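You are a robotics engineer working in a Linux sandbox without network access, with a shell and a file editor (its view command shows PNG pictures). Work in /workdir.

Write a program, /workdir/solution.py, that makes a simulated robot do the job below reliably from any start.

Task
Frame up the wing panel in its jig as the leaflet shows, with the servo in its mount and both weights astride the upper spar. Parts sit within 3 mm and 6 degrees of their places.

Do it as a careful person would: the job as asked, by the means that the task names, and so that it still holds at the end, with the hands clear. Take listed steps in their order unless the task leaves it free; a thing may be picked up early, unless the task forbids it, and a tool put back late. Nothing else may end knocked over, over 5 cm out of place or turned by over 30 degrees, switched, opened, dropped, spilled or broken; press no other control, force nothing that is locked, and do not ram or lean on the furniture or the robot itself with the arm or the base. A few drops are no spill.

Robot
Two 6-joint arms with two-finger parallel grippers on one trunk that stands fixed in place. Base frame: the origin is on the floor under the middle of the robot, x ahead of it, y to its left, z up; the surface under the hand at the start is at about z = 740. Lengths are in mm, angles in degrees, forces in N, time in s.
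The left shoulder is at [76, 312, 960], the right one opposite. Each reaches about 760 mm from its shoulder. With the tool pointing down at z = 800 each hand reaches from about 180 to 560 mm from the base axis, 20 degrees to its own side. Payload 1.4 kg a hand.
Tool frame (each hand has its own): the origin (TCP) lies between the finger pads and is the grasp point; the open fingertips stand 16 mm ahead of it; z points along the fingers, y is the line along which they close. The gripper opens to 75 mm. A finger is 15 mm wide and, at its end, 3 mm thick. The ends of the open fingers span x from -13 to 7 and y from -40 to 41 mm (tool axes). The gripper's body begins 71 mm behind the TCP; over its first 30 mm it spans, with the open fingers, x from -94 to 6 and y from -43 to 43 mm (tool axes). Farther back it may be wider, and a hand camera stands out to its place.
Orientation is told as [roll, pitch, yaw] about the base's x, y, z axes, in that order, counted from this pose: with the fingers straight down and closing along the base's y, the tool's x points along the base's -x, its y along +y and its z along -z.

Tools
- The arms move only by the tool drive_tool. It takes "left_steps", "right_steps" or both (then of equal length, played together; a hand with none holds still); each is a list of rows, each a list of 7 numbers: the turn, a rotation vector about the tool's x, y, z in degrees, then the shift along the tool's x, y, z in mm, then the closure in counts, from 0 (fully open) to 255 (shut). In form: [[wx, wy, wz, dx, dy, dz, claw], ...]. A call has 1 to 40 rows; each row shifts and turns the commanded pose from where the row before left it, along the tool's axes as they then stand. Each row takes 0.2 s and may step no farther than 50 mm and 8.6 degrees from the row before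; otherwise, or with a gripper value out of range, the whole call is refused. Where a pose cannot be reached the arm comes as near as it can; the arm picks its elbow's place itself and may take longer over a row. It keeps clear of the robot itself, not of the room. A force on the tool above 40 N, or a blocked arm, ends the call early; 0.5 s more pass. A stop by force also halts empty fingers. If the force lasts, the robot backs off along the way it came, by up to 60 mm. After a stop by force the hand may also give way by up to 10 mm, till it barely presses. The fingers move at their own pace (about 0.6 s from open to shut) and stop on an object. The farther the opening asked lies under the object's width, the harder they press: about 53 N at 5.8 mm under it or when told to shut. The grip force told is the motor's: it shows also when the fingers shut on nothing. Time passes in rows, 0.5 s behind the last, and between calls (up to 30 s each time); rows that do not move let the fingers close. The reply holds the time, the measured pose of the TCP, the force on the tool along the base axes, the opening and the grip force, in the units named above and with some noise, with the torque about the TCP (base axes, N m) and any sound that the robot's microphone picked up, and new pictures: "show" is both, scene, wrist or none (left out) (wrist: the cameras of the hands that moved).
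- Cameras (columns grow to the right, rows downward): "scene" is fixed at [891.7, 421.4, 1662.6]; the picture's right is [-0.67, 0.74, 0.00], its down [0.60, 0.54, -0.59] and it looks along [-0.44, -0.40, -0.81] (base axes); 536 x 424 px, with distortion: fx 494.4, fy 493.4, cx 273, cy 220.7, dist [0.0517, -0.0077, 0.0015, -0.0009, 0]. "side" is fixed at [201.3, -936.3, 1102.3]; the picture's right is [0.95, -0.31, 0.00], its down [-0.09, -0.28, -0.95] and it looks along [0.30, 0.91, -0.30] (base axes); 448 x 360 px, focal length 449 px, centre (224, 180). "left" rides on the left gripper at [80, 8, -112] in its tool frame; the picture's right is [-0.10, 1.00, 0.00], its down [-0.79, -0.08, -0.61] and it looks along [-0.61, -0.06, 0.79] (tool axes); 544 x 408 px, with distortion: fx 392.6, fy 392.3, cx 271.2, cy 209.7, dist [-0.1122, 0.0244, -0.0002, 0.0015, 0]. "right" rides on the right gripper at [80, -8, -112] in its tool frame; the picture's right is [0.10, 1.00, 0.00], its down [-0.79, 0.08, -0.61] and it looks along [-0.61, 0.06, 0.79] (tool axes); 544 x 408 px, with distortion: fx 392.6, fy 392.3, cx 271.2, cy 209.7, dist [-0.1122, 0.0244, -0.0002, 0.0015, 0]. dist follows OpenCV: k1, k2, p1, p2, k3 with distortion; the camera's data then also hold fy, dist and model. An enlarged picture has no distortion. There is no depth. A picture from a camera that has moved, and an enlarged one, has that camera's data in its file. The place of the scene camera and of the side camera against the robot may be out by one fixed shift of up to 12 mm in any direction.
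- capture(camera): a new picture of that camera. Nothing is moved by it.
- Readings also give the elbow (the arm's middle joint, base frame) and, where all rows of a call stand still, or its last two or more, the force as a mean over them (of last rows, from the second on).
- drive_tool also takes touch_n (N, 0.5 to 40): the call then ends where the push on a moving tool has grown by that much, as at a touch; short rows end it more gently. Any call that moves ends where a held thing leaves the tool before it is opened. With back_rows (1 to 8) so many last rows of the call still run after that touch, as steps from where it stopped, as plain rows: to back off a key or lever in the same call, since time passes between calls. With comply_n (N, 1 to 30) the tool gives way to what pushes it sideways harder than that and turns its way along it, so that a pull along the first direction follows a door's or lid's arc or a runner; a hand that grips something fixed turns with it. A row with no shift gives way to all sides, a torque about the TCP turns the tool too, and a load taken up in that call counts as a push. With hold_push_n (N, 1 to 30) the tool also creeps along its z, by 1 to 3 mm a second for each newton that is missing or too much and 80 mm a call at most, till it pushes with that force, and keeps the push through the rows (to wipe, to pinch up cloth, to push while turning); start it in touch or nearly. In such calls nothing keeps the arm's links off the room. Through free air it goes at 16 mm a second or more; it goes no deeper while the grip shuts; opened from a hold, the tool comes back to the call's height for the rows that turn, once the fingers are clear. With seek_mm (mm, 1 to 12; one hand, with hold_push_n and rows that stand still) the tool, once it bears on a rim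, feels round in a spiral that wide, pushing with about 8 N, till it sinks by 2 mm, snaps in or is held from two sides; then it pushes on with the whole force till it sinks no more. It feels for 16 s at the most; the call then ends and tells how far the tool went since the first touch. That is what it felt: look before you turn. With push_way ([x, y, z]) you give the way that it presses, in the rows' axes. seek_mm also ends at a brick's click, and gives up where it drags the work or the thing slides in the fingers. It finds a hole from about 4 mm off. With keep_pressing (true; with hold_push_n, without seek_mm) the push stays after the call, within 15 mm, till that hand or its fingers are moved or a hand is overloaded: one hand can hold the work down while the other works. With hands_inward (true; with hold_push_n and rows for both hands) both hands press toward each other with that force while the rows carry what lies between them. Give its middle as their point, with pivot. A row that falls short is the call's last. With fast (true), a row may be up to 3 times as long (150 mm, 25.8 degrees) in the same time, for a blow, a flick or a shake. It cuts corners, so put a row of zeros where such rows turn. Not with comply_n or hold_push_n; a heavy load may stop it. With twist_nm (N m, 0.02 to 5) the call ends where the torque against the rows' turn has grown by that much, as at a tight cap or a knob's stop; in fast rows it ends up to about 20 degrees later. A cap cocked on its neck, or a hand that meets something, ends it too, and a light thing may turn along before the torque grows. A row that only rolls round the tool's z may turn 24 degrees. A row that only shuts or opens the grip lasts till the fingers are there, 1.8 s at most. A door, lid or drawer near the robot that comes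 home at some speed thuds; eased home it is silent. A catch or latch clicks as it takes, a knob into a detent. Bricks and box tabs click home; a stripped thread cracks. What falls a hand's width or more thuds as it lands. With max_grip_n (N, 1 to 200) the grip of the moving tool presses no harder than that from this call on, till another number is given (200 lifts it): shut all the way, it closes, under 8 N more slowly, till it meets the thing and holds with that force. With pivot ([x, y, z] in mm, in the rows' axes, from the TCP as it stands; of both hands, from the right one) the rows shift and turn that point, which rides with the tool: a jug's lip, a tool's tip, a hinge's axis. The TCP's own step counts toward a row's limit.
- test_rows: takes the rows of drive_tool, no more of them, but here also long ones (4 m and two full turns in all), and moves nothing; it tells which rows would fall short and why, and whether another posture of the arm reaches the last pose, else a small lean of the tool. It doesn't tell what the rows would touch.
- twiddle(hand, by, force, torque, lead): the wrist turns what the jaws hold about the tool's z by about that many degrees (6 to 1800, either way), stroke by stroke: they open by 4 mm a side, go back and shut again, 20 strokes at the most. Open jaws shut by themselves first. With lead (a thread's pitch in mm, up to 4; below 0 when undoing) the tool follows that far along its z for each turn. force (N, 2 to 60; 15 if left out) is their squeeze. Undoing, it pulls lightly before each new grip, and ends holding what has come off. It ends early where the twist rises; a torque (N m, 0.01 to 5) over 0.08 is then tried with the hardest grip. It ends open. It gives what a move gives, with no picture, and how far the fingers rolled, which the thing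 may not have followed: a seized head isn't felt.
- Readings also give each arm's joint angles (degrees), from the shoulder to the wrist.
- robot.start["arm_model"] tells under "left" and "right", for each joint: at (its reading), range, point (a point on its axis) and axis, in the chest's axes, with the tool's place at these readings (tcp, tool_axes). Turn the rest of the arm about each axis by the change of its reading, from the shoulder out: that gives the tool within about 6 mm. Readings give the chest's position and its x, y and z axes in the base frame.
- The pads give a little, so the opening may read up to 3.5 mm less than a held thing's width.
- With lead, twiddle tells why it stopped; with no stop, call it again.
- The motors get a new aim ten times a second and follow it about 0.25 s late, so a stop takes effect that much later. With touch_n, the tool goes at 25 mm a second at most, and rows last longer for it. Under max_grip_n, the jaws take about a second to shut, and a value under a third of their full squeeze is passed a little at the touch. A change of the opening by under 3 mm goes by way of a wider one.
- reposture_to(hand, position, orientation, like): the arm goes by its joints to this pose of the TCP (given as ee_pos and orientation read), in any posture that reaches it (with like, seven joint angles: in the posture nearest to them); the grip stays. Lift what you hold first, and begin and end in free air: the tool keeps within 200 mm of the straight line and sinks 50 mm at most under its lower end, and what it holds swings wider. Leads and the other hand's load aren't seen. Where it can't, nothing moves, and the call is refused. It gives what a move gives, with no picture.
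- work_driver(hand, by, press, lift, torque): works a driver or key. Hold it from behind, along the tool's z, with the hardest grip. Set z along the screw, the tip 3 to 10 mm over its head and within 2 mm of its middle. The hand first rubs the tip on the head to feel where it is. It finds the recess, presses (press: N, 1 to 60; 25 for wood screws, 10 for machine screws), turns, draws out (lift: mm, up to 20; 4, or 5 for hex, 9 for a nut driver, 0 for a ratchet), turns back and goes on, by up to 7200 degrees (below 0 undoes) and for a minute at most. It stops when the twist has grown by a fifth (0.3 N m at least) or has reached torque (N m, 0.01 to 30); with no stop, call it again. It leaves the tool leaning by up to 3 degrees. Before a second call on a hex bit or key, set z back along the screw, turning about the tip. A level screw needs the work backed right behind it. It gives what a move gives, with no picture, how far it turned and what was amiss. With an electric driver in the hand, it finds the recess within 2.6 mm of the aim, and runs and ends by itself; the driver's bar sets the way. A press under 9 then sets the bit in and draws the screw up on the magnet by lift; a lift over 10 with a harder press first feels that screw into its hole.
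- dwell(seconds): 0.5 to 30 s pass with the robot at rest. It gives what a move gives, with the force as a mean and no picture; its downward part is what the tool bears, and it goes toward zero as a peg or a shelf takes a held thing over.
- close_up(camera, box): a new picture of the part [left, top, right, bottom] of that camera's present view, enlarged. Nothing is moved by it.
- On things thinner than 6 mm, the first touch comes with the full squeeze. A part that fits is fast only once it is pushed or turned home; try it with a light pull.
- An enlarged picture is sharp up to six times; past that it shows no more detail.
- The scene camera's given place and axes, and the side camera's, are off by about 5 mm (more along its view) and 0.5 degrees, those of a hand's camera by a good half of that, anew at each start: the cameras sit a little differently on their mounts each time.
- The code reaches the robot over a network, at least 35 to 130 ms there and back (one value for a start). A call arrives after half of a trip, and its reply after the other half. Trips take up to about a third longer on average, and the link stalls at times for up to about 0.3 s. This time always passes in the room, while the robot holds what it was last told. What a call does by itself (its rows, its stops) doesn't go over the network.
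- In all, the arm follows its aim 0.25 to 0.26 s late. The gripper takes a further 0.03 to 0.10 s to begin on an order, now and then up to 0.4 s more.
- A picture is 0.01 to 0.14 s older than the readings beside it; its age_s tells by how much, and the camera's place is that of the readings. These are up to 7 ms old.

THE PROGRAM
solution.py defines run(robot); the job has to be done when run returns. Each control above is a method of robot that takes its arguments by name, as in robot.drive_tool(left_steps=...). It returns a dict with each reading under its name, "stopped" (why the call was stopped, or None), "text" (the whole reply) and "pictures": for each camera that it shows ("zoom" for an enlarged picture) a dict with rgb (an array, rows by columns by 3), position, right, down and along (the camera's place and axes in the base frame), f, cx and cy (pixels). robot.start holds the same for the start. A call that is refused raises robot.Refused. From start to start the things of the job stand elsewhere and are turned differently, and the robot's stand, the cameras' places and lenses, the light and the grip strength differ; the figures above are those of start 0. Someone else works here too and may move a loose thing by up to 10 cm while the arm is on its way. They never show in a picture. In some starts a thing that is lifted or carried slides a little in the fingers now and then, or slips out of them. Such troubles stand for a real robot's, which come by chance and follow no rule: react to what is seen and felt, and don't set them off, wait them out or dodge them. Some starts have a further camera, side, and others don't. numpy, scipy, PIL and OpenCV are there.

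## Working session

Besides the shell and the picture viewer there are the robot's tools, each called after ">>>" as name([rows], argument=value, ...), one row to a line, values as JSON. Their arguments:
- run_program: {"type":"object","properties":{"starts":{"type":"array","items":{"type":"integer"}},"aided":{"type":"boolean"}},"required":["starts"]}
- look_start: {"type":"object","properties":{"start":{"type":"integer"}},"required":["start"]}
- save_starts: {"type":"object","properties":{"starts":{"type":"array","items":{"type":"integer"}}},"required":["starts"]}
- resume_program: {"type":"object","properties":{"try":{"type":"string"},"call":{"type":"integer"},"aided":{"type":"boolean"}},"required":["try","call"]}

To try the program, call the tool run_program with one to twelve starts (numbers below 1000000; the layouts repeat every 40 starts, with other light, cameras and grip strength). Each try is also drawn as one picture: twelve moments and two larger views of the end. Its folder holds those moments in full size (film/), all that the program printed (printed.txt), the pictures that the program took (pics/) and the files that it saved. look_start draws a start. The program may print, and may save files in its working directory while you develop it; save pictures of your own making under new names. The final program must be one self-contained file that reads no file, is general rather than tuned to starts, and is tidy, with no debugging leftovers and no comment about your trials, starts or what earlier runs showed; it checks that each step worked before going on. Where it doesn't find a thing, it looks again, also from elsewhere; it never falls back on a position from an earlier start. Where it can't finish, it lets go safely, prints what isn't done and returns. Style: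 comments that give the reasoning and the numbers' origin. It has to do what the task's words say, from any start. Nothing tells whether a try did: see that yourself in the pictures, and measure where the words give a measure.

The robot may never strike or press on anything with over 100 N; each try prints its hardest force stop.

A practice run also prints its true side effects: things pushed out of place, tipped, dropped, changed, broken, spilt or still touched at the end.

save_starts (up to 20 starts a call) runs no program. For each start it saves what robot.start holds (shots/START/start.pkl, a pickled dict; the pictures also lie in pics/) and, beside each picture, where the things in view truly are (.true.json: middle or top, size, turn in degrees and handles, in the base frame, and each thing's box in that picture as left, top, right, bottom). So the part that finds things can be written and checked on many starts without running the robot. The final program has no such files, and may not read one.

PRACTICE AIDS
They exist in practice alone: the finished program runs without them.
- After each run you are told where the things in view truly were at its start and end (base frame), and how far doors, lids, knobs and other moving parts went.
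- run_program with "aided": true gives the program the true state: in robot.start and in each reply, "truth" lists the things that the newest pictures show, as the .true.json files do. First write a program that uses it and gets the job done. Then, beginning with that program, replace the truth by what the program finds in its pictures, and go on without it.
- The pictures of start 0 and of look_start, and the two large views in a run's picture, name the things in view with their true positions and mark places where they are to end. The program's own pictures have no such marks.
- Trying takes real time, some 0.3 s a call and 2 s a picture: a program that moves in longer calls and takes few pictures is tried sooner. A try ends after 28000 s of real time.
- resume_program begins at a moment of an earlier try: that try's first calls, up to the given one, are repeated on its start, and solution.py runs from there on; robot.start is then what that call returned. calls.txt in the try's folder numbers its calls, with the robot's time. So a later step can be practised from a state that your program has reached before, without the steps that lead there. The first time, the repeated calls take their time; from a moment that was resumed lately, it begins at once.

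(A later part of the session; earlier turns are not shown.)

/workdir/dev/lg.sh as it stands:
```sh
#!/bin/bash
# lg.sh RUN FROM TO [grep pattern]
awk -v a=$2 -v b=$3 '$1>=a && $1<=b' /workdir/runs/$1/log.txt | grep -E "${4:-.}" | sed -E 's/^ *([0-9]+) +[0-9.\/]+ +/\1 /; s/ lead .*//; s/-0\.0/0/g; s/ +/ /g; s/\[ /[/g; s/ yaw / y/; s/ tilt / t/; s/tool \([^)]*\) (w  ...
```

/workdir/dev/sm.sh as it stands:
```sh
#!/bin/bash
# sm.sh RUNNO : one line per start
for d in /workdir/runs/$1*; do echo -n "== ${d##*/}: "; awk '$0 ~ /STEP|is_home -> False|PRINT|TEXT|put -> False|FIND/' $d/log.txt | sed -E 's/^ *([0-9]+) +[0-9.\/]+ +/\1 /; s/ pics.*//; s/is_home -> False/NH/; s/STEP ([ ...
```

```bash
cd /workdir; cat src/65_finding* src/70_planning*
```

```text
# ======================================================================================
# Finding parts: first in the racks, else by colour anywhere on the bench.
# ======================================================================================

NEAR_STRIP = [(-165, y, MAT_Z) for y in (110, 330, -110, -330)] + [(-20, 500, MAT_Z)]      # where small parts tend to lie
ELSEWHERE = [(-30, y, MAT_Z) for y in (-530, -690, -310, 0, 310)] + [(110, y, MAT_Z) for y in (-520, -200, 200, 480)]


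def hue_masks(view):
    """Which pixels pass each colour test; the limits lie midway between the paints' measured hues."""
    red, blue, light = view.hues()
    around = cv2.medianBlur(np.clip(light, 0, 255).astype(np.uint8), 2 * int(view.f / 9) + 1)
    masks = dict(red=(red > .5) & (blue > -.3), brass=(blue < -.6) & (red < .45), wood=red - blue > .2)
    bright = cv2.dilate((masks['red'] | masks['brass']).astype(np.uint8), np.ones((9, 9))) > 0      # these cast shadows
    masks['dark'] = (light < .55 * np.maximum(around, np.median(light))) & (abs(red) < .2) & (abs(blue) < .25) & ~bright
    return masks


def footprint(points):
    """The convex outline of points on a level, anticlockwise."""
    return cv2.convexHull(points[:, :2].astype(np.float32))[:, 0].astype(float)


class Finder(Cell):
    def __init__(self, robot):
        super().__init__(robot)
        self.leads = []                    # (hue, point, area) of patches that have not been looked into

    def patches(self, shot, hue, backdrop):
        """(points on the level just over the mat, area in mm2) of each patch of a hue that nothing known explains."""
        known = ~np.isin(backdrop.paint, [PAINT[paint] for paint in ('unknown', 'mat', 'plate')])
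        if hue == 'dark':
            known |= backdrop.paint == PAINT['plate']
        mask = hue_masks(shot.view)[hue] & (cv2.dilate(known.astype(np.uint8), np.ones((5, 5))) == 0)
        mask = cv2.morphologyEx(mask.astype(np.uint8), cv2.MORPH_OPEN, np.ones((3, 3)))
        size = 2 * int(shot.view.f / 150) + 1
        found = []
        for pixels in blobs(cv2.morphologyEx(mask, cv2.MORPH_CLOSE, np.ones((size, size))), 30):
            points = shot.ground(pixels, MAT_Z + 7)
            depth = apply(inv(shot.T), points)[:, 2]
            area = (depth ** 3).sum() / shot.view.f ** 2 / (shot.T[2, 3] - MAT_Z - 7)
            x, y, _ = points.mean(0)
            if 50 < area < 15000 and TABLE_X[0] < x < TABLE_X[1] and TABLE_Y[0] < y < TABLE_Y[1]:
                found.append((points[::len(points) // 300 + 1], area))
        return found

    def guesses(self, shot, kind, points, area):
        """Poses, best first, in which the part's outline would cover a patch."""
        centre = points.mean(0)
        axis = np.linalg.svd(points[:, :2] - centre[:2], full_matrices=False)[2][0]
        ring = np.array([(np.cos(a), np.sin(a), 0) for a in np.arange(12) * 30 * DEG])
        heights = self.relief(centre).under(centre + 16 * ring)
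        tilts = [np.eye(3)]
        if np.ptp(heights) > 6 and isinstance(kind, Block):      # it may lean on an edge, such as the mat's
            downhill = -(heights - heights.mean()) @ ring
            tilts += [turn(np.cross(UP, downhill) / max(np.linalg.norm(downhill), 1e-9) * a * DEG) for a in (15, 30)]
        slope = np.degrees(np.arctan2(axis[1], axis[0]))
        yaws = range(0, 360, 15) if isinstance(kind, Block) else slope + np.arange(0, 360, 90)
        spots, scored = kind.solid.corners - kind.middle, []
        for R in [lean @ (at(yaw=yaw) @ rest)[:3, :3] for rest in kind.RESTS for lean in tilts
                  for yaw in yaws[:len(yaws) // (1 + kind.reversible)]]:
            middle = shot.ground(shot.pixels(centre), np.median(heights) - (spots @ R[2]).min())
            outline = footprint(shot.ground(shot.pixels(middle + spots @ R.T), centre[2]))
            sides = (np.roll(outline, -1, 0) - outline)[:, ::-1] * (1, -1)
            size = cv2.contourArea(outline.astype(np.float32))
            along, reach = points[:, :2] @ axis, outline @ axis
            # A patch may be cut short or joined to another, so the part may lie at either end of it.
            ends = along.min() - reach.min(), along.max() - reach.max()
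            for shift in (np.mean(ends), *(ends if abs(ends[0] - ends[1]) > 12 else ())):
                inside = (((points[:, None, :2] - outline - shift * axis) * sides).sum(2) < 0).all(1).mean() * area
                T = pose(R, middle + np.r_[shift * axis, 0]) @ at(*-kind.middle)
                scored.append((inside / (area + size - inside), T))
        return [T for _, T in sorted(scored, key=lambda item: -item[0])]

    def identify(self, shot, thing, near):
        """Fits the part to the patch nearest to a point."""
        kind, backdrop = thing.kind, self.backdrop(shot)
        patches = [patch for patch in self.patches(shot, kind.hue, backdrop) if patch[1] > 150]
        if not patches:
            return False
        points, area = min(patches, key=lambda patch: np.linalg.norm(patch[0] - near, axis=1).min() - patch[1] / 50)
        # The outline gives the direction to the part better than the distance.
        ray = points.mean(0) - shot.T[:3, 3]
        tried, sightings = [], []
        for T in self.guesses(shot, kind, points, area):
            if len(tried) < kind.GUESSES and all(gap(T, other)[0] > 8 or gap(T, other)[1] > 20 for other in tried):
                tried.append(T)
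                cov, way = carried(at(*kind.middle), kind.GUESSED), T[:3, :3].T @ ray / np.linalg.norm(ray)
                cov[3:, 3:] += np.outer(way, way) * 6 ** 2
                rough = track(backdrop, kind.solid, inv(shot.T) @ T, cov)
                sightings.append(track(backdrop, kind.solid, rough.T, cov / 9))
        best = max(sightings, key=Sighting.merit)
        if best.good(.6, 60):
            thing.T = shot.T @ best.T
        return best.good(.6, 60)

    def inspect(self, thing, lead):
        """Looks closely at a patch, from a second side if need be."""
        _, point, _, slope = lead
        for side in range(2):
            if isinstance(thing.kind, Strip):      # the strip is to run across the picture
                across = (slope - 90 + 90) % 180 - 90
                yaws = [across + turn_by for turn_by in (0, 180, -180, 20, -20)]
                shot = self.look_at(point, 300, 1, yaws, (-10, -30)[side])
            else:
                yaws = (0, 30, -30, 60, -60, 90, -90) if side == 0 else (75, -75, 100, -100, 50, -50)
                shot = self.look_at(point, 220, 2.2 if isinstance(thing.kind, Block) else 1.3, yaws)
            if self.identify(shot, thing, point):
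                return True
        return False

    def survey(self, point):
        """Notes the unexplained patches round a point."""
        shot = self.look_at(point, 380, lean=0)
        backdrop = self.backdrop(shot)
        for hue in {thing.kind.hue for thing in self.things if thing.T is None}:
            for points, area in self.patches(shot, hue, backdrop):
                x, y = np.linalg.svd(points[:, :2] - points[:, :2].mean(0), full_matrices=False)[2][0]
                self.leads.append((hue, points.mean(0), area, np.degrees(np.arctan2(y, x))))

    def follow_leads(self, thing, least):
        """Looks into the patches of the part's hue that have at least this share of its size, largest first."""
        kind = thing.kind
        sides = np.sort(kind.size)
        fitting = [lead for lead in self.leads if lead[0] == kind.hue
                   and least * sides[0] * sides[2] < lead[2] < 5 * sides[1] * sides[2]]
        for lead in sorted(fitting, key=lambda lead: -lead[2]):
            if any(lead is other for other in self.leads):
                try:
                    found = self.inspect(thing, lead)
                except Trouble:
                    found = False
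                merged = found and lead[2] > 2.3 * sides[1] * sides[2]      # two weights side by side
                self.leads = [other for other in self.leads if merged or other[0] != kind.hue
                              or np.linalg.norm(other[1] - lead[1]) > 25]
                if found:
                    return True
        return False

    def find(self, thing):
        """Searches the bench, beginning where the part was last seen."""
        spots = NEAR_STRIP + ELSEWHERE if isinstance(thing.kind, Block) else ELSEWHERE + NEAR_STRIP
        if thing.last_seen is not None:
            x, y, _ = thing.last_seen
            spots = [(x + ahead, y, MAT_Z) for ahead in (20, -70, 110)] + sorted(spots, key=lambda spot: abs(spot[1] - y))
            self.leads = []
        for spot in [None] + spots:
            try:
                if spot is not None:
                    self.survey(spot)
                if self.follow_leads(thing, .6):
                    return
            except Trouble as trouble:
                print(trouble)
        if not self.follow_leads(thing, .1):
            raise Missing(f'the {thing.kind.name} was not found')

    def stock_ribs(self):
        """Tells the ribs in their rack apart by their top edges; their sides reflect the neighbours' colours."""
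        x = np.r_[-72:-62:3, -49:-33:3, 40:72:4]      # between the notches
        tops, found = np.c_[x, 0 * x, rib_height(x)], {}
        ribs = self.things = [Thing(BALSA_RIB, at(RACK_X, y, MAT_Z)) for y in RACK_SLOTS]
        for yaws in (-25, 0, 25), (25, 45, 0), (-50, -70):
            unsure = [rib for rib in ribs if rib not in found]
            if unsure:
                shot = self.look_at((20, np.mean([rib.T[1, 3] for rib in unsure]), 0), 270, yaws=yaws)
                hues, paint = np.dstack(shot.view.hues()), self.backdrop(shot).paint
                for rib in unsure:
                    column, row = np.clip(shot.pixels(apply(rib.T, tops)).round(), 0, np.array(paint.shape[::-1]) - 1).astype(int).T
                    samples = hues[row, column][paint[row, column] == PAINT['balsa']]
                    if len(samples) >= 10:
                        red, blue, light = np.median(samples, 0)
                        if red - blue > .2 or light > 1.2 * np.median(hues[paint == PAINT['mat'], 2]):
                            found[rib] = red, -blue * light
        # Balsa has a redness of 0.07, the others 0.3 or more; orange is twice as yellow as brown.
        yellows = {rib: yellow for rib, (red, yellow) in found.items() if red > .17}
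        for rib, yellow in yellows.items():
            rib.kind = ORANGE_RIB if 2 * yellow > min(yellows.values()) + max(yellows.values()) else BROWN_RIB
        self.things = list(found)

    def stock_strips(self):
        """Tries each kind of strip on each lane of their rack."""
        shot = self.look_at((-120, np.mean(LANES), 0), 270)
        backdrop = self.backdrop(shot)
        for y in LANES:
            T = at(LANE_X, y, LANE_Z, yaw=90)
            tries = [(self.sight(shot, backdrop, kind, T, kind.LYING), kind)
                     for kind in (SPRUCE_SPAR, CARBON_SPAR, LEADING_EDGE, TRAILING_EDGE)]
            sighting, kind = max(tries, key=lambda item: item[0].share * item[0].good())
            if sighting.good():
                self.things.append(Thing(kind, sighting.T))

    def take_stock(self):
        self.stock_ribs()
        self.stock_strips()
        for kind, count in KIT.items():
            self.things += [Thing(kind) for _ in range(count - sum(thing.kind is kind for thing in self.things))]


# ======================================================================================
# Planning: which hand grips where, and where a part is set down in between if it must be.
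# ======================================================================================

class Place:
    """A pose for a part.  rise: how far over it the part is lined up, 3 mm clear of what guides it in."""

    def __init__(self, T, rise, guided=True):
        self.T, self.rise, self.guided = T, rise, guided

    def ways(self, kind):
        return [self, Place(self.T @ at(yaw=180), self.rise, self.guided)] if kind.reversible else [self]

    def holds(self, thing, aside=2., above=1.6):
        """Whether the part sits here, with a third of the allowed 3 mm and 6 degrees to spare."""
        kind, T = thing.kind, thing.where()
        for way in self.ways(kind):
            misses = apply(T, kind.corners) - apply(way.T, kind.corners)
            if (np.linalg.norm(misses.mean(0)[:2]) < aside and abs(misses[:, 2].mean()) < above
                    and abs(misses[:, 2]).max() < above + .9 and gap(T, way.T)[1] < 4):
                return True
        return False

    def has_caught(self, thing):
        """Whether a held part is so far between its guides that it will drop home, should the fingers be in the way."""
        return self.holds(thing, 3, np.clip(self.rise - 6, 1.6, 4))


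class Station:
    """What it costs each hand to hold a part with each grasp at one pose."""

    def __init__(self, relief, kind, T, taking):
        self.relief, self.kind, self.T, self.taking = relief, kind, T, taking
        self.rooms, self.eases = {}, {}

    def room(self, grasp):
        """The cost of the fingers' nearness to other things, and by how much they can open."""
        if grasp not in self.rooms:
            tool = self.T @ grasp.tool
            self.rooms[grasp] = np.inf, 0.
            if tool[2, 2] < -np.cos(50 * DEG) and abs(tool[2, 1]) < np.sin(38 * DEG):
                def clear(spare, margin, height=.9):
                    points = FINGER_POINTS + np.sign(FINGER_POINTS) * (0, (grasp.width + spare) / 2, 0)
                    return self.relief.clearance(apply(tool, points), margin) > height
                if clear(-.6, 0) and self.relief.clearance(apply(tool, BODY_POINTS), 10) > 3:
                    spare = next((spare for spare in (16, 12, 8, 5) if clear(spare, 1.5)), 4)
                    cost = (16 - spare) / 5 + 6 * (spare < 8) if self.taking else max(10 - spare, 0) / 2
                    cost += 1.5 * (not clear(0, 1.5)) + 1.5 * (not clear(0, 2.5, 2.9))
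                    self.rooms[grasp] = cost, max(spare, 8 if self.taking else 5)
        return self.rooms[grasp]

    def ease(self, arm, grasp):
        """The cost of nearness to the arm's limits, there and at the height of travel."""
        if (arm, grasp) not in self.eases:
            tool = self.T @ grasp.tool
            ease = arm.ease(tool) if arm.headroom(tool, -np.inf) >= 0 else -9
            if ease > 1:
                ease = min(ease, arm.ease(shifted(tool, UP * (SAFE_Z + 10 - min(self.T[2, 3], 20)))) + 3)
            self.eases[arm, grasp] = 12 / (ease + 1) if ease > 1 else np.inf
        return self.eases[arm, grasp]


class Move:
    def __init__(self, cost=np.inf, arm=None, grasp=None, start=None, end=None, place=None):
        self.cost, self.arm, self.grasp, self.place, self.final = cost, arm, grasp, place, True
        if grasp is not None:
            self.opening, self.parting = (grasp.width + station.room(grasp)[1] for station in (start, end))


class Planner(Finder):
    def best_move(self, start, end, place):
        best = Move()
        for grasp in start.kind.grasps:
            if grasp.cost < best.cost and start.room(grasp)[0] < np.inf:
                cost = grasp.cost + start.room(grasp)[0] + end.room(grasp)[0]
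                for arm in self.arms:
                    if cost < best.cost and cost + end.ease(arm, grasp) < best.cost:
                        total = cost + end.ease(arm, grasp) + start.ease(arm, grasp)
                        if total < best.cost:
                            best = Move(total, arm, grasp, start, end, place)
        return best

    def stopovers(self, thing):
        """Free places where a part can stand between two grasps."""
        kind = thing.kind
        others = [other for other in self.things if other.T is not None and other is not thing]
        ribs = [other for other in others if isinstance(other.kind, Rib)]

        def free(places, berth, others):
            points = np.vstack([apply(other.T, [*other.kind.outline, other.kind.middle]) for other in others])
            return [place for place in places if np.linalg.norm((points - place.T[:3, 3])[:, :2], axis=1).min() > berth]

        if isinstance(kind, Rib):
            places = free([Place(at(0, y, 0), 11) for y in SLOTS[1:-1]]
                          + [Place(at(RACK_X, y, MAT_Z), 11) for y in RACK_SLOTS[:4]], 15, ribs)
        elif isinstance(kind, Strip):
            places = free([Place(at(LANE_X, y, LANE_Z, yaw=yaw), 6, False) for y in LANES[1:5] for yaw in (90, -90)], 15, others)
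            if all(rib.placed for rib in ribs):    # their crowns are level behind the notch, or across it for a wide strip
                places += [Place(at(SPAR_X + 11 * (kind.size[0] < 20), y, rib_height(SPAR_X), yaw=yaw), 6, False)
                           for y in (0, -38, -76, -114) for yaw in (0, 180)]
        else:
            places = free([Place(at(-150, y, MAT_Z, yaw=yaw), 7, False) for y in sorted(range(-150, 320, 45), key=abs)
                           for yaw in (0, 180, 90, -90, 45, -45, 135, -135)], 55, others)
        return [place for place in places if not place.holds(thing, 10, 5)]

    def plan(self, thing, place):
        """The next move toward a place: direct if that is easy, else by way of a stopover."""
        kind, T = thing.kind, thing.T
        lowest = apply(T, kind.solid.corners)[:, 2].min()
        for level in MAT_Z, TABLE_Z:       # far from the jig the height is seen a few mm wrong
            if abs(lowest - level) < 6:
                T = shifted(T, UP * (level - lowest))
        start = Station(self.relief(T[:3, 3], thing), kind, T, True)
        relief = self.relief(place.T[:3, 3], thing)
        ends = [(Station(relief, kind, way.T, False), way) for way in place.ways(kind)]
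        best = min((self.best_move(start, *end) for end in ends), key=lambda move: move.cost)
        cheapest, reliefs = best.cost, {}
        for stop in self.stopovers(thing):
            if cheapest < 12:
                break
            key = tuple(stop.T[:2, 3])
            reliefs[key] = reliefs.get(key) or self.relief(stop.T[:3, 3], thing)
            onward = min(self.best_move(Station(reliefs[key], kind, stop.T, True), *end).cost for end in ends)
            if onward + 3 < cheapest:
                first = self.best_move(start, Station(reliefs[key], kind, stop.T, False), stop)
                if first.cost + onward + 3 < cheapest:
                    best, cheapest = first, first.cost + onward + 3
                    best.final = False
        if best.grasp is None:
            raise Missing(f'no hand can grip the {kind.name} where it lies')
        return best
```

```bash
cd /workdir; cat src/80_handling* src/90_job*; cat dev/hook.py
```

```text
# ======================================================================================
# Picking up and putting in.
# ======================================================================================

PRESS = 4.                               # N: gets past the joints' friction and the chamfers, and harms nothing
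RUB = 2.5                                # N with which a part bears on a rim while it is slid into the gap


class Handler(Planner):
    def pick(self, thing, move):
        arm, grasp, kind, planned = self.take_turn(move.arm), move.grasp, thing.kind, thing.T
        tips = np.array([apply(FINGERTIP, (x, y * move.opening / 2, 0)) for x in (-7, 7) for y in (-1, 1)])
        rise = apply(thing.T, kind.solid.corners)[:, 2].max() + 10 - apply(thing.T @ grasp.tool, tips)[:, 2].min()
        arm.travel(shifted(thing.T @ grasp.tool, rise * UP), move.opening)
        for _ in range(5):
            if not self.locate(self.look(arm), thing, .35):      # a brown rib's shady side hardly shows
                thing.lose()
                raise Trouble(f'the {kind.name} is not where it was')
            if gap(thing.T, planned)[0] > 15 or gap(thing.T, planned)[1] > 10:
                raise Trouble(f'the {kind.name} has moved')
            tool = thing.T @ grasp.tool
            off = tool[:3, 3] - arm.tool()[:3, 3]
            if abs(off[2]) < 1.5 and np.linalg.norm(off) < 2.5:
                break
            arm.follow(arm.route([shifted(tool, max(-off[2] - 3, 6) * UP), tool], 2.5))
        arm.grip()
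        if not grasp.fits(arm.opening):
            arm.release(max(move.opening, arm.opening + 6))
            raise Trouble(f'the fingers did not close on the {kind.name}')
        move.origin = Place(thing.T, 11, isinstance(kind, Rib))
        thing.T, thing.holder, arm.load, arm.move = inv(arm.tool()) @ thing.T, arm, thing, move
        thing.square()

    @staticmethod
    def misses(thing, place):
        """From where the part meets its guides to where it should."""
        return apply(place.T, thing.kind.guided) - apply(thing.where(), thing.kind.guided)

    def line_up(self, arm, place, height):
        """Comes down to a height over the place, and again from above until the readings say it is in line.

        Friction then holds each joint as it will on the rest of the way down.
        """
        thing = arm.load
        for attempt in range(4):
            over = shifted(place.T @ inv(thing.T), height * UP)
            arm.follow(arm.route([shifted(over, max(arm.tool()[2, 3] - over[2, 3] - 3, 6) * UP), over], 2))
            if attempt == 0:
                self.watch_load(arm, from_side=False)
            if (abs(self.misses(thing, place)[:, :2]) * thing.kind.WEIGHTS).max() < (.9 if place.guided else 1.5):
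                return

    @staticmethod
    def press_home(arm, place, path=(), forces=()):
        """Goes on from a path down to the place, presses, and eases off till the part just rests there."""
        thing = arm.load
        path = list(path) + arm.line(path[-1] if path else arm.q, place.T @ inv(thing.T), 1.8)
        first = forces[-1] if forces else 0 * UP
        forces = list(forces) + [first * (0, 0, 1)] * (len(path) - len(forces))
        presses = np.array([.4, .7, 1, 1, 1, .6, .25]) * PRESS + 9.81 * thing.kind.kg
        arm.follow(path + path[-1:] * len(presses), free=False, forces=forces + [-UP * press for press in presses])

    def nudge(self, arm, place):
        """Slides a part that stands on a rim toward its gap, with a push that grows till friction is overcome."""
        thing = arm.load
        miss = self.misses(thing, place).mean(0)
        way = miss * (*thing.kind.WEIGHTS, 0)
        way /= max(np.linalg.norm(way), .5)
        down = -UP * (RUB + 9.81 * thing.kind.kg)
        level, path, forces = shifted(place.T, -miss[2] * UP), [arm.q], []
        for share, swing in zip(np.linspace(0, 1, 13), [0, 0, 0, 1, 0, -1, 0, 1, 0, -1, 0, 1, 0]):
            path += arm.line(path[-1], level @ at(yaw=swing * share * thing.kind.SWING) @ inv(thing.T), 20)
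            forces.append(down + way * RUB * share)
        self.press_home(arm, place, path[1:], forces)

    def is_home(self, arm, place):
        self.watch_load(arm)
        return place.has_caught(arm.load)

    def let_go(self, arm, opening):
        thing = arm.load
        thing.T, thing.holder = thing.where(), None
        arm.release(opening)

    def put(self, arm, place):
        """Puts the held part down; False, with the part still in the fingers, if it will not go in."""
        thing, over_fences = arm.load, FENCE_TOP + 3 - place.T[2, 3]
        arm.travel(shifted(place.T, max(place.rise + 10, over_fences + 8) * UP) @ inv(thing.T))
        self.watch_load(arm)
        if isinstance(thing.kind, Strip) and over_fences > place.rise + 3 and place.guided:
            self.line_up(arm, place, over_fences)
        for _ in range(4):
            self.line_up(arm, place, place.rise)
            self.press_home(arm, place)
            if not place.guided or self.is_home(arm, place):
                break
            self.nudge(arm, place)
            if self.is_home(arm, place):
                break
        else:
            return False
        self.let_go(arm, arm.move.parting)
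        return True

    def check(self, arm, thing, place):
        """Lifts the hand and looks at where the part has come to lie: from the side, else from closer by."""
        arm.follow(arm.route([shifted(arm.tool(), 15 * UP), shifted(arm.tool(), 30 * UP)], 4))
        if self.locate_at(self.look_on(arm, thing), thing, place) and place.holds(thing):
            return
        for again in False, True:
            if isinstance(thing.kind, Strip):
                shot = self.look_at(thing.middle(), 275, yaws=(0, 15, -15), lean=-25 if again else -10)
            else:
                side = 1 if (thing.middle()[1] > 0) != again else -1
                shot = self.look_at(thing.middle(), 230, 1.4, side * np.array([35, 20, -35, 50, -20]))
            if self.locate_at(shot, thing, place):
                return
        thing.lose()


# ======================================================================================
# The job, in the leaflet's order.
# ======================================================================================

def rib_steps(kind, slots):
    """Far slots come first, so that the near ones are still free for handing a rib from one arm to the other."""
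    return [(f'{kind.name} in slot {slot}', kind, Place(at(0, SLOTS[slot - 1], 0), 11)) for slot in slots]


STEPS = [('lower spar', SPRUCE_SPAR, Place(at(SPAR_X, 0, 0), 9)),
         *rib_steps(BROWN_RIB, (1, 2)), *rib_steps(ORANGE_RIB, (6, 5)), *rib_steps(BALSA_RIB, (9, 8, 7, 4, 3)),
         # Its rounded nose finds the stops, so it is aimed a little toward them.
         ('leading edge', LEADING_EDGE, Place(at(-82, 0, 0), 16)),
         ('trailing edge', TRAILING_EDGE, Place(at(88.5, 0, 0), 11)),
         ('front carbon spar', CARBON_SPAR, Place(at(CARBON_X[0], 0, NOTCH_FLOORS[CARBON_X[0]]), 10.5)),
         ('rear carbon spar', CARBON_SPAR, Place(at(CARBON_X[1], 0, NOTCH_FLOORS[CARBON_X[1]]), 10)),
         ('upper spar', SPRUCE_SPAR, Place(at(SPAR_X, 0, NOTCH_FLOORS[SPAR_X]), 11)),
         ('servo mount', MOUNT, Place(at(RECESS_X, -19, 10), 12.5)),
         ('servo', SERVO, Place(at(RECESS_X, -19, 5.7), 18.5)),
         ('weight by the root', WEIGHT, Place(at(SPAR_X, 95, 18), 13)),
         ('weight by the tip', WEIGHT, Place(at(SPAR_X, -133, 18), 13))]
ON_TAILS = Place(at(54, 0, rib_height(41)), 6, False)      # where the trailing edge is laid to be pushed out
TIPPED = Place(at(53.5, 0, rib_height(53.5), pitch=15.5), 6, False)      # and how it then lies on their slope


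class Job(Handler):
    def push_out(self, thing):
        """Pushes the trailing edge down the ribs' tails until it drops in between them and the stops.

        Its place lies too far out for an upright tool, and nothing there would guide it in from above.
        """
        start = apply(thing.T, thing.kind.corners)[:, 0].min() - 6
        for arm, y, lean in [(arm, y, lean) for lean in (-30, -40) for y in (-19, 19) for arm in self.arms[::-1]]:
            # The open fingers stand in two gaps between ribs and push with their far corners.
            first, last = (at(x, y, 10.5, pitch=lean) @ pose(TOOL_DOWN) @ at(6.5) @ inv(FINGERTIP) for x in (start, 78))
            if arm.ease(last) > 3:
                self.take_turn(arm).travel(shifted(first, 30 * UP), 73)
                self.look(arm)
                arm.slide(shifted(first, 27 * UP))
                arm.slide(first)
                self.look(arm)
                arm.slide(first)
                arm.slide(last, 1.5, free=False)
                arm.slide(shifted(last, (-10, 0, 3)), free=False)
                thing.T = at(88.5, 0, 0)
                return arm
        raise Missing('no hand reaches the trailing edge\'s place')

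    def advance(self, thing, place):
        """One move of a part toward its place."""
        if thing.holder is None:
            if thing.T is None:
                self.find(thing)
            if isinstance(thing.kind, Block):      # its neighbours must be known before the fingers go down
                for other in self.things:
                    if other.T is None and isinstance(other.kind, Block):
                        self.find(other)
            if thing.kind is TRAILING_EDGE and np.linalg.norm((thing.T[:3, 3] - (65, 0, 10)) / (30, 3, 12)) < 1:
                return self.check(self.push_out(thing), thing, place)
            self.pick(thing, self.plan(thing, ON_TAILS if thing.kind is TRAILING_EDGE else place))
        arm = thing.holder
        for target in arm.move.place, arm.move.origin:     # if it will not go in, it goes back for a new grasp
            if self.put(arm, target):
                if target is ON_TAILS:
                    target, thing.T = TIPPED, TIPPED.T
                return self.check(arm, thing, target)

    def recover(self):
        """Lifts the hands; a part that is still between the fingers stays there."""
        for arm in self.arms:
            if arm.load is not None and not arm.move.grasp.fits(arm.opening):
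                arm.load.lose()
            if not arm.parked:
                arm.slide(arm.raised(arm.tool()), 5)

    def install(self, kind, place):
        spare = [thing for thing in self.things if thing.kind is kind and not thing.placed]
        thing = min(spare, key=lambda t: 1e4 if t.T is None else np.linalg.norm(t.T[:3, 3] - place.T[:3, 3]))
        for _ in range(8):
            try:
                self.advance(thing, place)
            except Missing:
                raise
            except Trouble as trouble:
                print(trouble)
                self.recover()
            if thing.T is not None and thing.holder is None and place.holds(thing):
                thing.placed = True
                return
        raise Missing(f'the {kind.name} would not go in')


def run(robot):
    job, done = Job(robot), 0
    try:
        job.find_jig()
        job.take_stock()
        for _, kind, place in STEPS:
            job.install(kind, place)
            done += 1
    except Trouble as trouble:
        print(trouble)
    for arm in job.arms:
        arm.park()
    print('The panel is framed up.' if done == len(STEPS) else 'Not done: ' + ', '.join(step[0] for step in STEPS[done:]))

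# ---------------- development hook (not in the final program) ----------------
import pickle, base64, os, traceback, zlib, time as _time, builtins
np.set_printoptions(precision=1, suppress=True, linewidth=200)
KINDS = {k.name: k for k in KIT}
class Dev:
    calls = 0; t = 0.; truth = {}; log = None; job = None; last = None; pics = 0; replies = []
def log(*a):
    if Dev.log is not None:
        Dev.log.write('%4d %6.1f/%.0f ' % (Dev.calls, Dev.t, _time.time() - Dev.t0) + ' '.join(str(x) for x in a) + '\n'); Dev.log.flush()
def print(*a):
    log('PRINT', *a); builtins.print('[%d]' % Dev.calls, *a)
def fmt(T):
    if T is None: return 'None'
    return '(%.1f %.1f %.1f|%.1f %.1f %.1f)' % (*T[:3, 3], *Rotation.from_matrix(T[:3, :3]).as_euler('xyz', degrees=True))
def ftool(T): return fmt(T @ pose(TOOL_DOWN))
class Proxy:
    def __init__(s, r): s._r = r; s.start = r.start; s.Refused = r.Refused
    def __getattr__(s, name):
        f = getattr(s._r, name)
        def call(**k):
            Dev.calls += 1
            r = f(**k); Dev.t = r.get('t', Dev.t); Dev.last = r
            if 'truth' in r and r.get('pictures'): Dev.truth = r['truth']
            if r.get('pictures'): Dev.pics += 1
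            Dev.replies.append((Dev.calls, name, k, {a: b for a, b in r.items() if a not in ('pictures',)}))
            if r.get('stopped'): log('STOPPED', r['stopped'])
            extra = [l for l in r.get('text', '').split('\n') if any(w in l.lower() for w in ('sound', 'heard', 'thud', 'click', 'slid', 'short'))]
            if extra: log('TEXT', extra)
            return r
        return call
def dump(job):
    d = dict(cal=dict(job.calibration.__dict__), calls=Dev.calls, job={k: v for k, v in job.__dict__.items() if k not in ('calibration', 'arms', 'left', 'right', 'things', 'robot')})
    idx = lambda t: None if t is None else [i for i, o in enumerate(job.things) if o is t][0]
    d['arms'] = [dict({k: v for k, v in a.__dict__.items() if k not in ('robot', 'calibration', 'chain', 'load', 'lens', 'cell', 'move')}, move=a.move and (a.move.grasp.tool, a.move.grasp.width), chain=dict(a.chain.__dict__), load=idx(a.load),
                      lens=dict(a.lens, rgb=a.lens['rgb'].shape)) for a in job.arms]
    d['things'] = [dict({k: v for k, v in t.__dict__.items() if isinstance(v, (np.ndarray, int, float, bool, type(None), str))}, kind=t.kind.name, holder=t.holder and t.holder.side) for t in job.things]
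    return pickle.dumps(d)
def restore(blob, robot):
    d = pickle.loads(blob); job = object.__new__(_Job); job.__dict__.update(d['job']); job.robot = robot
    job.calibration = Calibration.__new__(Calibration); job.calibration.__dict__.update(d['cal'])
    job.arms = []
    for a in d['arms']:
        arm = Arm.__new__(Arm); arm.__dict__.update(a); arm.robot, arm.calibration = robot, job.calibration
        arm.chain = Chain.__new__(Chain); arm.chain.__dict__.update(a['chain']); arm.lens = dict(a['lens'], rgb=np.zeros(a['lens']['rgb'], np.uint8)); job.arms.append(arm)
        if arm.__dict__.get('move'): arm.move = Move(); arm.move.grasp = Grasp(*a['move'], 0)
    job.left, job.right = job.arms; job.things = []
    for t in d['things']:
        th = Thing(KINDS[t['kind']]); th.__dict__.update(t); th.kind = KINDS[t['kind']]; th.holder = t['holder'] and getattr(job, t['holder']); job.things.append(th)
    for arm in job.arms: arm.load = None if arm.load is None else job.things[arm.load]
    Dev.calls = d['calls']
    return job
def save_overlay(view, sightings, tag):
    if Dev.log is None: return
    im = cv2.resize(view.rgb.astype(np.uint8), None, fx=1.5, fy=1.5, interpolation=cv2.INTER_CUBIC)[..., ::-1].copy()
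    for s in sightings:
        if hasattr(s, 'edges'):
            for p, f in zip(view.project(s.edges.points), s.found):
                cv2.circle(im, tuple(np.round(((p + .5) * 1.5 - .5) * 8).astype(int)), 7, (0, 255, 0) if f else (0, 0, 255), -1, cv2.LINE_AA, 3)
    cv2.putText(im, '%d %s' % (Dev.calls, tag), (5, 22), 0, .7, (0, 255, 255), 2)
    Dev.files['%04d_%s.jpg' % (Dev.calls, tag.replace(' ', '_'))] = cv2.imencode('.jpg', im, [1, 85])[1].tobytes()
def truth_of(thing):
    """True middle minus estimated middle, in the jig frame."""
    things = Dev.truth.get('things', []) if isinstance(Dev.truth, dict) else Dev.truth
    if not things or thing.T is None or Dev.true_jig is None: return ''
    word = thing.kind.name.split()[0]
    c = [t for t in things if word in t['name'] and 'centre' in t]
    if not c: return ''
    m = thing.middle(); t = min(c, key=lambda t: np.linalg.norm(np.array(t['centre']) - Dev.true_jig - m))
    return 'TRUE %s yaw %s tilt %s off %s' % (np.array(t['centre']) - Dev.true_jig, t['yaw'], t['tilt'], np.array(t['centre']) - Dev.true_jig - m)
def wrap(cls, name, after, before=None):
    f = getattr(cls, name)
    def g(self, *a, **k):
        if before: before(self, *a, **k)
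        r = f(self, *a, **k)
        if after: after(r, self, *a, **k)
        return r
    setattr(cls, name, g)
_likelier, _track = likelier, track
def likelier(a, b):
    Dev.sighting = _likelier(a, b); Dev.alt = '[%.0f|%.0f]' % (a.merit(), b.merit()); return Dev.sighting
Dev.tracks = []
def track(*a, **k):
    s = Dev.sighting = _track(*a, **k); Dev.alt = ''; Dev.tracks = Dev.tracks[-60:] + [s]; return s
def _shot(r, self, arm, *a, **k):
    Dev.tracks = []; Dev.before = self.T.copy()
    if Dev.job is not None and Dev.log is not None:
        p = Dev.last['pictures']['zoom']
        Dev.files['%04d.snap' % Dev.calls] = pickle.dumps(dict(job=dump(Dev.job), side=arm.side, truth=Dev.truth, picture=dict(p, rgb=cv2.imencode('.png', p['rgb'])[1].tobytes())))
wrap(Shot, '__init__', _shot)
def _jig(r, self, shot):
    s = max(Dev.tracks, key=Sighting.merit) if Dev.tracks else Sighting(None, None)
    d = to_twist(inv(Dev.before) @ shot.T); tip = apply(inv(shot.arm.camera_mount()), (0, 0, 16))
    log('  look', shot.arm.side[0], 'jig', r, '%.2f %d' % (s.share, s.count), 'tipshift', apply(shot.T, tip) - apply(Dev.before, tip), 'tool', ftool(shot.arm.tool()))
    Dev.jig_sighting = s
    if not r: save_overlay(shot.view, [s], 'nojig')
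wrap(Cell, 'learn_from_jig', _jig)
wrap(Cell, 'learn_from_fingers', lambda r, self, arm: log('  fingers', arm.side, r, '%.2f %d' % (Dev.tracks[-1].share, Dev.tracks[-1].count), self.calibration.part(arm.side, Calibration.MOUNT) / [DEG, DEG, DEG, 1, 1, 1]))
def _loc(r, self, shot, thing, *a, **k):
    s = Dev.sighting; log('  locate', shot.arm.side[0], thing.kind.name, r, '%.2f %d' % (s.share, s.count), Dev.alt, fmt(thing.T), truth_of(thing)); save_overlay(shot.view, [s, Dev.jig_sighting], 'loc')
wrap(Cell, 'locate', _loc); wrap(Cell, 'locate_at', _loc)
def _load(r, self, shot, th, *a):
    s = Dev.sighting; t = to_twist(inv(FINGERTIP) @ th.T @ inv(Dev.held) @ FINGERTIP) / [DEG, DEG, DEG, 1, 1, 1]
    log('  load', 'own' if shot.arm is th.holder else 'side', r, '%.2f %d' % (s.share, s.count), Dev.alt, fmt(th.where()), 'slid', t[[0, 2, 4]] if shot.arm is th.holder else t[[1, 3, 5]], truth_of(th)); save_overlay(shot.view, [s, Dev.jig_sighting], 'load')
wrap(Cell, 'sight_load', _load, lambda self, shot, th, *a: setattr(Dev, 'held', th.T))
def _ident(r, self, shot, thing, near):
    s = max(Dev.tracks[1:] or Dev.tracks or [Sighting(None, None)], key=Sighting.merit)
    log('  identify', thing.kind.name, r, '%.2f %d' % (s.share, s.count), fmt(thing.T), truth_of(thing)); save_overlay(shot.view, [s], 'ident')
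wrap(Finder, 'identify', _ident, lambda *a, **k: setattr(Dev, 'tracks', []))
wrap(Finder, 'survey', lambda r, self, *a, **k: log('  leads', [(l[0], l[1][:2].round().tolist(), round(l[2])) for l in self.leads]))
def _play(r, self, aims, claw=None, **k):
    log('  play', self.side[0], len(aims), 'tool', ftool(self.tool()), 'w %.1f' % self.opening, 'F', np.array(Dev.last[self.side + '_ft_force']), ('held ' + fmt(self.load.where())) if self.load else '', 'lead', np.round(self.aimed - self.q, 2).tolist(), np.round(self.leads, 2).tolist())
wrap(Arm, 'play', _play)
def _plan(m, self, thing, place):
    t = m.grasp.tool @ FINGERTIP
    log(' PLAN', thing.kind.name, m.arm.side, 'tip', t[:3, 3], 'from', ftool(thing.T @ m.grasp.tool), 'to', ftool(m.place.T @ m.grasp.tool), 'cost %.1f' % m.cost, 'final', m.final, 'open', m.opening, m.parting)
wrap(Planner, 'plan', _plan)
for _n in 'pick put line_up nudge is_home let_go check push_out recover find'.split():
    if hasattr(Job, _n): wrap(Job, _n, (lambda n: lambda r, *a, **k: isinstance(r, (bool, np.bool_)) and log(' ', n, '->', r))(_n), (lambda n: lambda *a, **k: log(' ' + n.upper()))(_n))
def _stock(r, self):
    for t in self.things: log('  stock', t.kind.name, fmt(t.T), truth_of(t))
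wrap(Finder, 'take_stock', _stock)
class Halt(BaseException): pass
def _before_install(self, *a, **k):
    n = sum(t.placed for t in self.things)
    Dev.files['step%02d.state' % n] = dump(self)
    log('STEP', n, STEPS[n][0] if n < len(STEPS) else '', 'pics', Dev.pics)
    if n >= STOP_AT: raise Halt
wrap(Job, 'install', None, _before_install)
_run, _Job = run, Job
def run(robot):
    global Job
    Dev.log = open('log.txt', 'w'); Dev.files = {}; Dev.true_jig = None; Dev.replies = []; Dev.calls = Dev.pics = 0; Dev.job = None
    robot = Proxy(robot); t0 = Dev.t0 = _time.time()
    Dev.truth = robot.start.get('truth', [])
    things = Dev.truth.get('things', []) if isinstance(Dev.truth, dict) else Dev.truth
    if RESUME:
        blob, Dev.true_jig = pickle.loads(zlib.decompress(base64.b64decode(RESUME)))
    else:
        ribs = [t['centre'] for t in things if 'rib' in t['name']]
        if len(ribs) == 9: Dev.true_jig = np.array([ribs[0][0] - 35, min(r[1] for r in ribs) - 201, 766])
    Dev.files['true_jig'] = Dev.true_jig
    def make(robot):
        Dev.job = restore(blob, robot) if RESUME else _Job(robot)
        if RESUME:
            Dev.job.find_jig = Dev.job.take_stock = lambda: None
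            n = sum(t.placed for t in Dev.job.things); install = Dev.job.install; count = [0]
            def skip(*a, **k):
                count[0] += 1
                if count[0] > n:
                    del Dev.job.install, Dev.job.find_jig, Dev.job.take_stock
                    return install(*a, **k)
            Dev.job.install = skip
        return Dev.job
    class JobMaker:
        def __new__(cls, robot=None): return make(robot) if robot is not None else object.__new__(_Job)
    Job = JobMaker
    try:
        _run(robot)
    except Halt:
        print('halted')
    except Exception:
        log(traceback.format_exc()); print('CRASH', traceback.format_exc()[-200:])
    finally:
        Job = _Job
        builtins.print('calls %d pics %d t %.0f real %.0f' % (Dev.calls, Dev.pics, Dev.t, _time.time() - t0))
        Dev.files['replies'] = Dev.replies
        pickle.dump(Dev.files, open('files.pkl', 'wb'))
```

```bash
cd /workdir; dev/sm.sh 024; echo; dev/lg.sh 024_start12 0 40 'stock'; dev/lg.sh 024_start13 0 40 'stock'; dev/lg.sh 024_start12 115 200 'leads|identify|PRINT|PLAN|locate' | head -30
```

```text
== 024_start0: 21 S0;45 S1;83 S2;102 S3;118 S4;135 S5;170 S6;192 S7;209 S8;227 S9;243 S10;253 the fingers did not close on the leading edge;278 S11;303 S12;323 S13;346 S14;364 S15;364 FIND;385 FIND;387 FIND;392 FIND;394 no hand can grip the mount where it lies;395 NOT DONE;
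== 024_start1: 21 S0;43 S1;62 S2;79 S3;95 S4;111 S5;146 S6;184 S7;203 S8;220 S9;236 S10;236 FIND;246 no hand can grip the leading edge where it lies;248 NOT DONE;
== 024_start12: 21 S0;41 S1;61 S2;79 S3;116 S4;116 FIND;141 no hand can grip the orange rib where it lies;142 NOT DONE;
== 024_start13: 21 S0;43 S1;81 S2;97 S3;116 S4;132 S5;175 S6;196 S7;212 S8;228 S9;244 S10;282 S11;282 FIND;326 the trailing edge is not where it was;327 FIND;357 the trailing edge is not seen in the fingers;361 the trailing edge is not seen in the fingers;365 the trailing edge is not seen in the fingers;369 the trailing edge is not seen in the fingers;373 the trailing edge is not seen in the fingers;377 the trailing edge is not seen in the fingers;381 the trailing edge is not seen in the fingers;382 the trailing edge would not go in;384 NOT DONE;
== 024_start16: 21 S0;43 S1;63 S2;79 S3;95 S4;109 NH;115 S5;154 S6;173 S7;190 S8;203 NH;209 S9;223 NH;229 S10;272 S11;293 the right arm : the held thing left the tool;294 FIND;345 no hand can grip the trailing edge where it lies;346 NOT DONE;
== 024_start3: 21 S0;40 S1;60 S2;76 S3;98 S4;117 S5;130 NH;157 S6;194 S7;233 S8;248 NH;254 S9;270 S10;270 FIND;329 no hand can grip the leading edge where it lies;330 NOT DONE;
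== 024_start8: 21 S0;43 S1;61 S2;77 S3;93 S4;109 S5;133 S6;152 S7;172 S8;188 S9;206 S10;248 S11;273 S12;292 S13;311 NH;319 S14;339 S15;339 FIND;347 FIND;360 FIND;364 FIND;380 NH;386 S16;421 NH;427 S17;448 S18;482 NH;510 The panel is framed up.;

21 stock balsa rib (35.0 201.0 -14.0|0.0 0.0 0.0) TRUE [35. 201. 0.] y-90.0 t0 off [0. 0. 0.2]
21 stock balsa rib (35.0 229.0 -14.0|0.0 0.0 0.0) TRUE [35. 201. 0.] y-90.0 t0 off [0. -28. 0.2]
21 stock brown rib (35.0 257.0 -14.0|0.0 0.0 0.0) TRUE [35. 257. 0.] y-90.0 t0 off [0. 0. 0.2]
21 stock balsa rib (35.0 285.0 -14.0|0.0 0.0 0.0) TRUE [35. 285. 0.] y-90.0 t0 off [0. 0. 0.2]
21 stock balsa rib (35.0 313.0 -14.0|0.0 0.0 0.0) TRUE [35. 313. 0.] y-90.0 t0 off [0. 0. 0.2]
21 stock orange rib (35.0 341.0 -14.0|0.0 0.0 0.0) TRUE [35. 341. 0.] y-90.0 t0 off [0. 0. 0.2]
21 stock balsa rib (35.0 369.0 -14.0|0.0 0.0 0.0) TRUE [35. 369. 0.] y-90.0 t0 off [0. 0. 0.2]
21 stock brown rib (35.0 397.0 -14.0|0.0 0.0 0.0) TRUE [35. 397. 0.] y-90.0 t0 off [0. 0. 0.2]
21 stock balsa rib (35.0 425.0 -14.0|0.0 0.0 0.0) TRUE [35. 425. 0.] y-90.0 t0 off [0. 0. 0.2]
21 stock spruce spar (-34.6 -221.8 -2.0|0 -0.1 89.9) TRUE [-35. -222. 2.] y0.0 t0 off [-0.4 -0.2 0. ]
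21 stock carbon spar (-35.0 -258.9 -2.0|0.0 -0.3 89.8) TRUE [-35. -259. 1.] y0.0 t0 off [-0. -0.1 0. ]
21 stock spruce spar (-35.0 -295.5 -2.0|0.0 -0.4 89.9) TRUE [-35. -296. 2.] y0.0 t0 off [0. -0.5 0. ]
21 stock carbon spar (-35.0 -332.5 -2.0|0.0 0.1 89.9) TRUE [-35. -333. 1.] y0.0 t0 off [0. -0.5 -0. ]
21 stock leading edge (-35.0 -369.6 -2.0|0 0 89.9) TRUE [-35. -370. 4.] y0.0 t0 off [0. -0.4 -0.3]
21 stock orange rib None 
21 stock trailing edge None 
21 stock mount None 
21 stock servo None 
21 stock weight None 
21 stock weight None 
21 stock balsa rib (35.0 201.0 -14.0|0.0 0.0 0.0) TRUE [35. 201. 0.] y-90.0 t0 off [0. 0. 0.2]
21 stock orange rib (35.0 229.0 -14.0|0.0 0.0 0.0) TRUE [35. 229. 0.] y-90.0 t0 off [0. 0. 0.2]
21 stock brown rib (35.0 257.0 -14.0|0.0 0.0 0.0) TRUE [35. 257. 0.] y-90.0 t0 off [0. 0. 0.2]
21 stock balsa rib (35.0 285.0 -14.0|0.0 0.0 0.0) TRUE [35. 285. 0.] y-90.0 t0 off [0. 0. 0.2]
21 stock balsa rib (35.0 313.0 -14.0|0.0 0.0 0.0) TRUE [35. 313. 0.] y-90.0 t0 off [0. 0. 0.2]
21 stock orange rib (35.0 341.0 -14.0|0.0 0.0 0.0) TRUE [35. 341. 0.] y-90.0 t0 off [0. 0. 0.2]
21 stock balsa rib (35.0 369.0 -14.0|0.0 0.0 0.0) TRUE [35. 369. 0.] y-90.0 t0 off [0. 0. 0.2]
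21 stock brown rib (35.0 397.0 -14.0|0.0 0.0 0.0) TRUE [35. 397. 0.] y-90.0 t0 off [0. 0. 0.2]
21 stock balsa rib (35.0 425.0 -14.0|0.0 0.0 0.0) TRUE [35. 425. 0.] y-90.0 t0 off [0. 0. 0.2]
21 stock spruce spar (-34.6 -221.7 -2.0|0 -0.1 89.9) TRUE [-35. -222. 2.] y0.0 t0 off [-0.4 -0.3 0. ]
21 stock carbon spar (-34.5 -258.7 -2.0|0.0 -0.1 89.9) TRUE [-35. -259. 1.] y0.0 t0 off [-0.5 -0.3 0. ]
21 stock spruce spar (-35.0 -295.6 -2.0|0 -0.5 89.9) TRUE [-35. -296. 2.] y0.0 t0 off [0. -0.3 0. ]
21 stock carbon spar (-35.0 -332.5 -2.0|0.0 0.0 89.9) TRUE [-35. -333. 1.] y0.0 t0 off [0. -0.5 -0. ]
21 stock leading edge (-35.0 -369.8 -1.9|0 -0.1 89.9) TRUE [-35. -370. 4.] y0.0 t0 off [0. -0.2 -0.4]
21 stock trailing edge None 
21 stock mount None 
21 stock servo None 
21 stock weight None 
21 stock weight None 
116 locate l orange rib T 0.90 161 [144|146] (-0.7 -38.0 -0.1|-0.1 0.0 0.0) TRUE [0. -38. 14.] y-90.0 t0 off [0.7 -0. 0.3]
118 leads [('dark', [-152.0, -376.0], 101), ('dark', [-83.0, -692.0], 196), ('dark', [-113.0, -427.0], 59), ('dark', [-69.0, -643.0], 633), ('dark', [-104.0, -374.0], 172), ('dark', [-58.0, 
120 identify orange rib False 0.00 0 None 
122 leads [('dark', [-152.0, -376.0], 101), ('dark', [-83.0, -692.0], 196), ('dark', [-113.0, -427.0], 59), ('dark', [-69.0, -643.0], 633), ('dark', [-104.0, -374.0], 172), ('dark', [-58.0, 
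124 leads [('dark', [-152.0, -376.0], 101), ('dark', [-83.0, -692.0], 196), ('dark', [-113.0, -427.0], 59), ('dark', [-69.0, -643.0], 633), ('dark', [-104.0, -374.0], 172), ('dark', [-58.0, 
126 leads [('dark', [-152.0, -376.0], 101), ('dark', [-83.0, -692.0], 196), ('dark', [-113.0, -427.0], 59), ('dark', [-69.0, -643.0], 633), ('dark', [-104.0, -374.0], 172), ('dark', [-58.0, 
131 leads [('dark', [-152.0, -376.0], 101), ('dark', [-83.0, -692.0], 196), ('dark', [-113.0, -427.0], 59), ('dark', [-69.0, -643.0], 633), ('dark', [-104.0, -374.0], 172), ('dark', [-58.0, 
133 identify orange rib False 0.40 29 None 
135 identify orange rib False 0.19 15 None 
137 identify orange rib False 0.00 0 None 
139 identify orange rib False 0.00 0 None 
141 identify orange rib T 0.93 79 (-0.9 170.2 23.6|2.5 -9.9 179.6) TRUE [35. 229. 0.] y-90.0 t0 off [33.6 58.2 -37.2]
141 PRINT no hand can grip the orange rib where it lies
142 PRINT Not done: orange rib in slot 5, balsa rib in slot 9, balsa rib in slot 8, balsa rib in slot 7, balsa rib in slot 4, balsa rib in slot 3, leading edge, trailing edge, front carbon s
```

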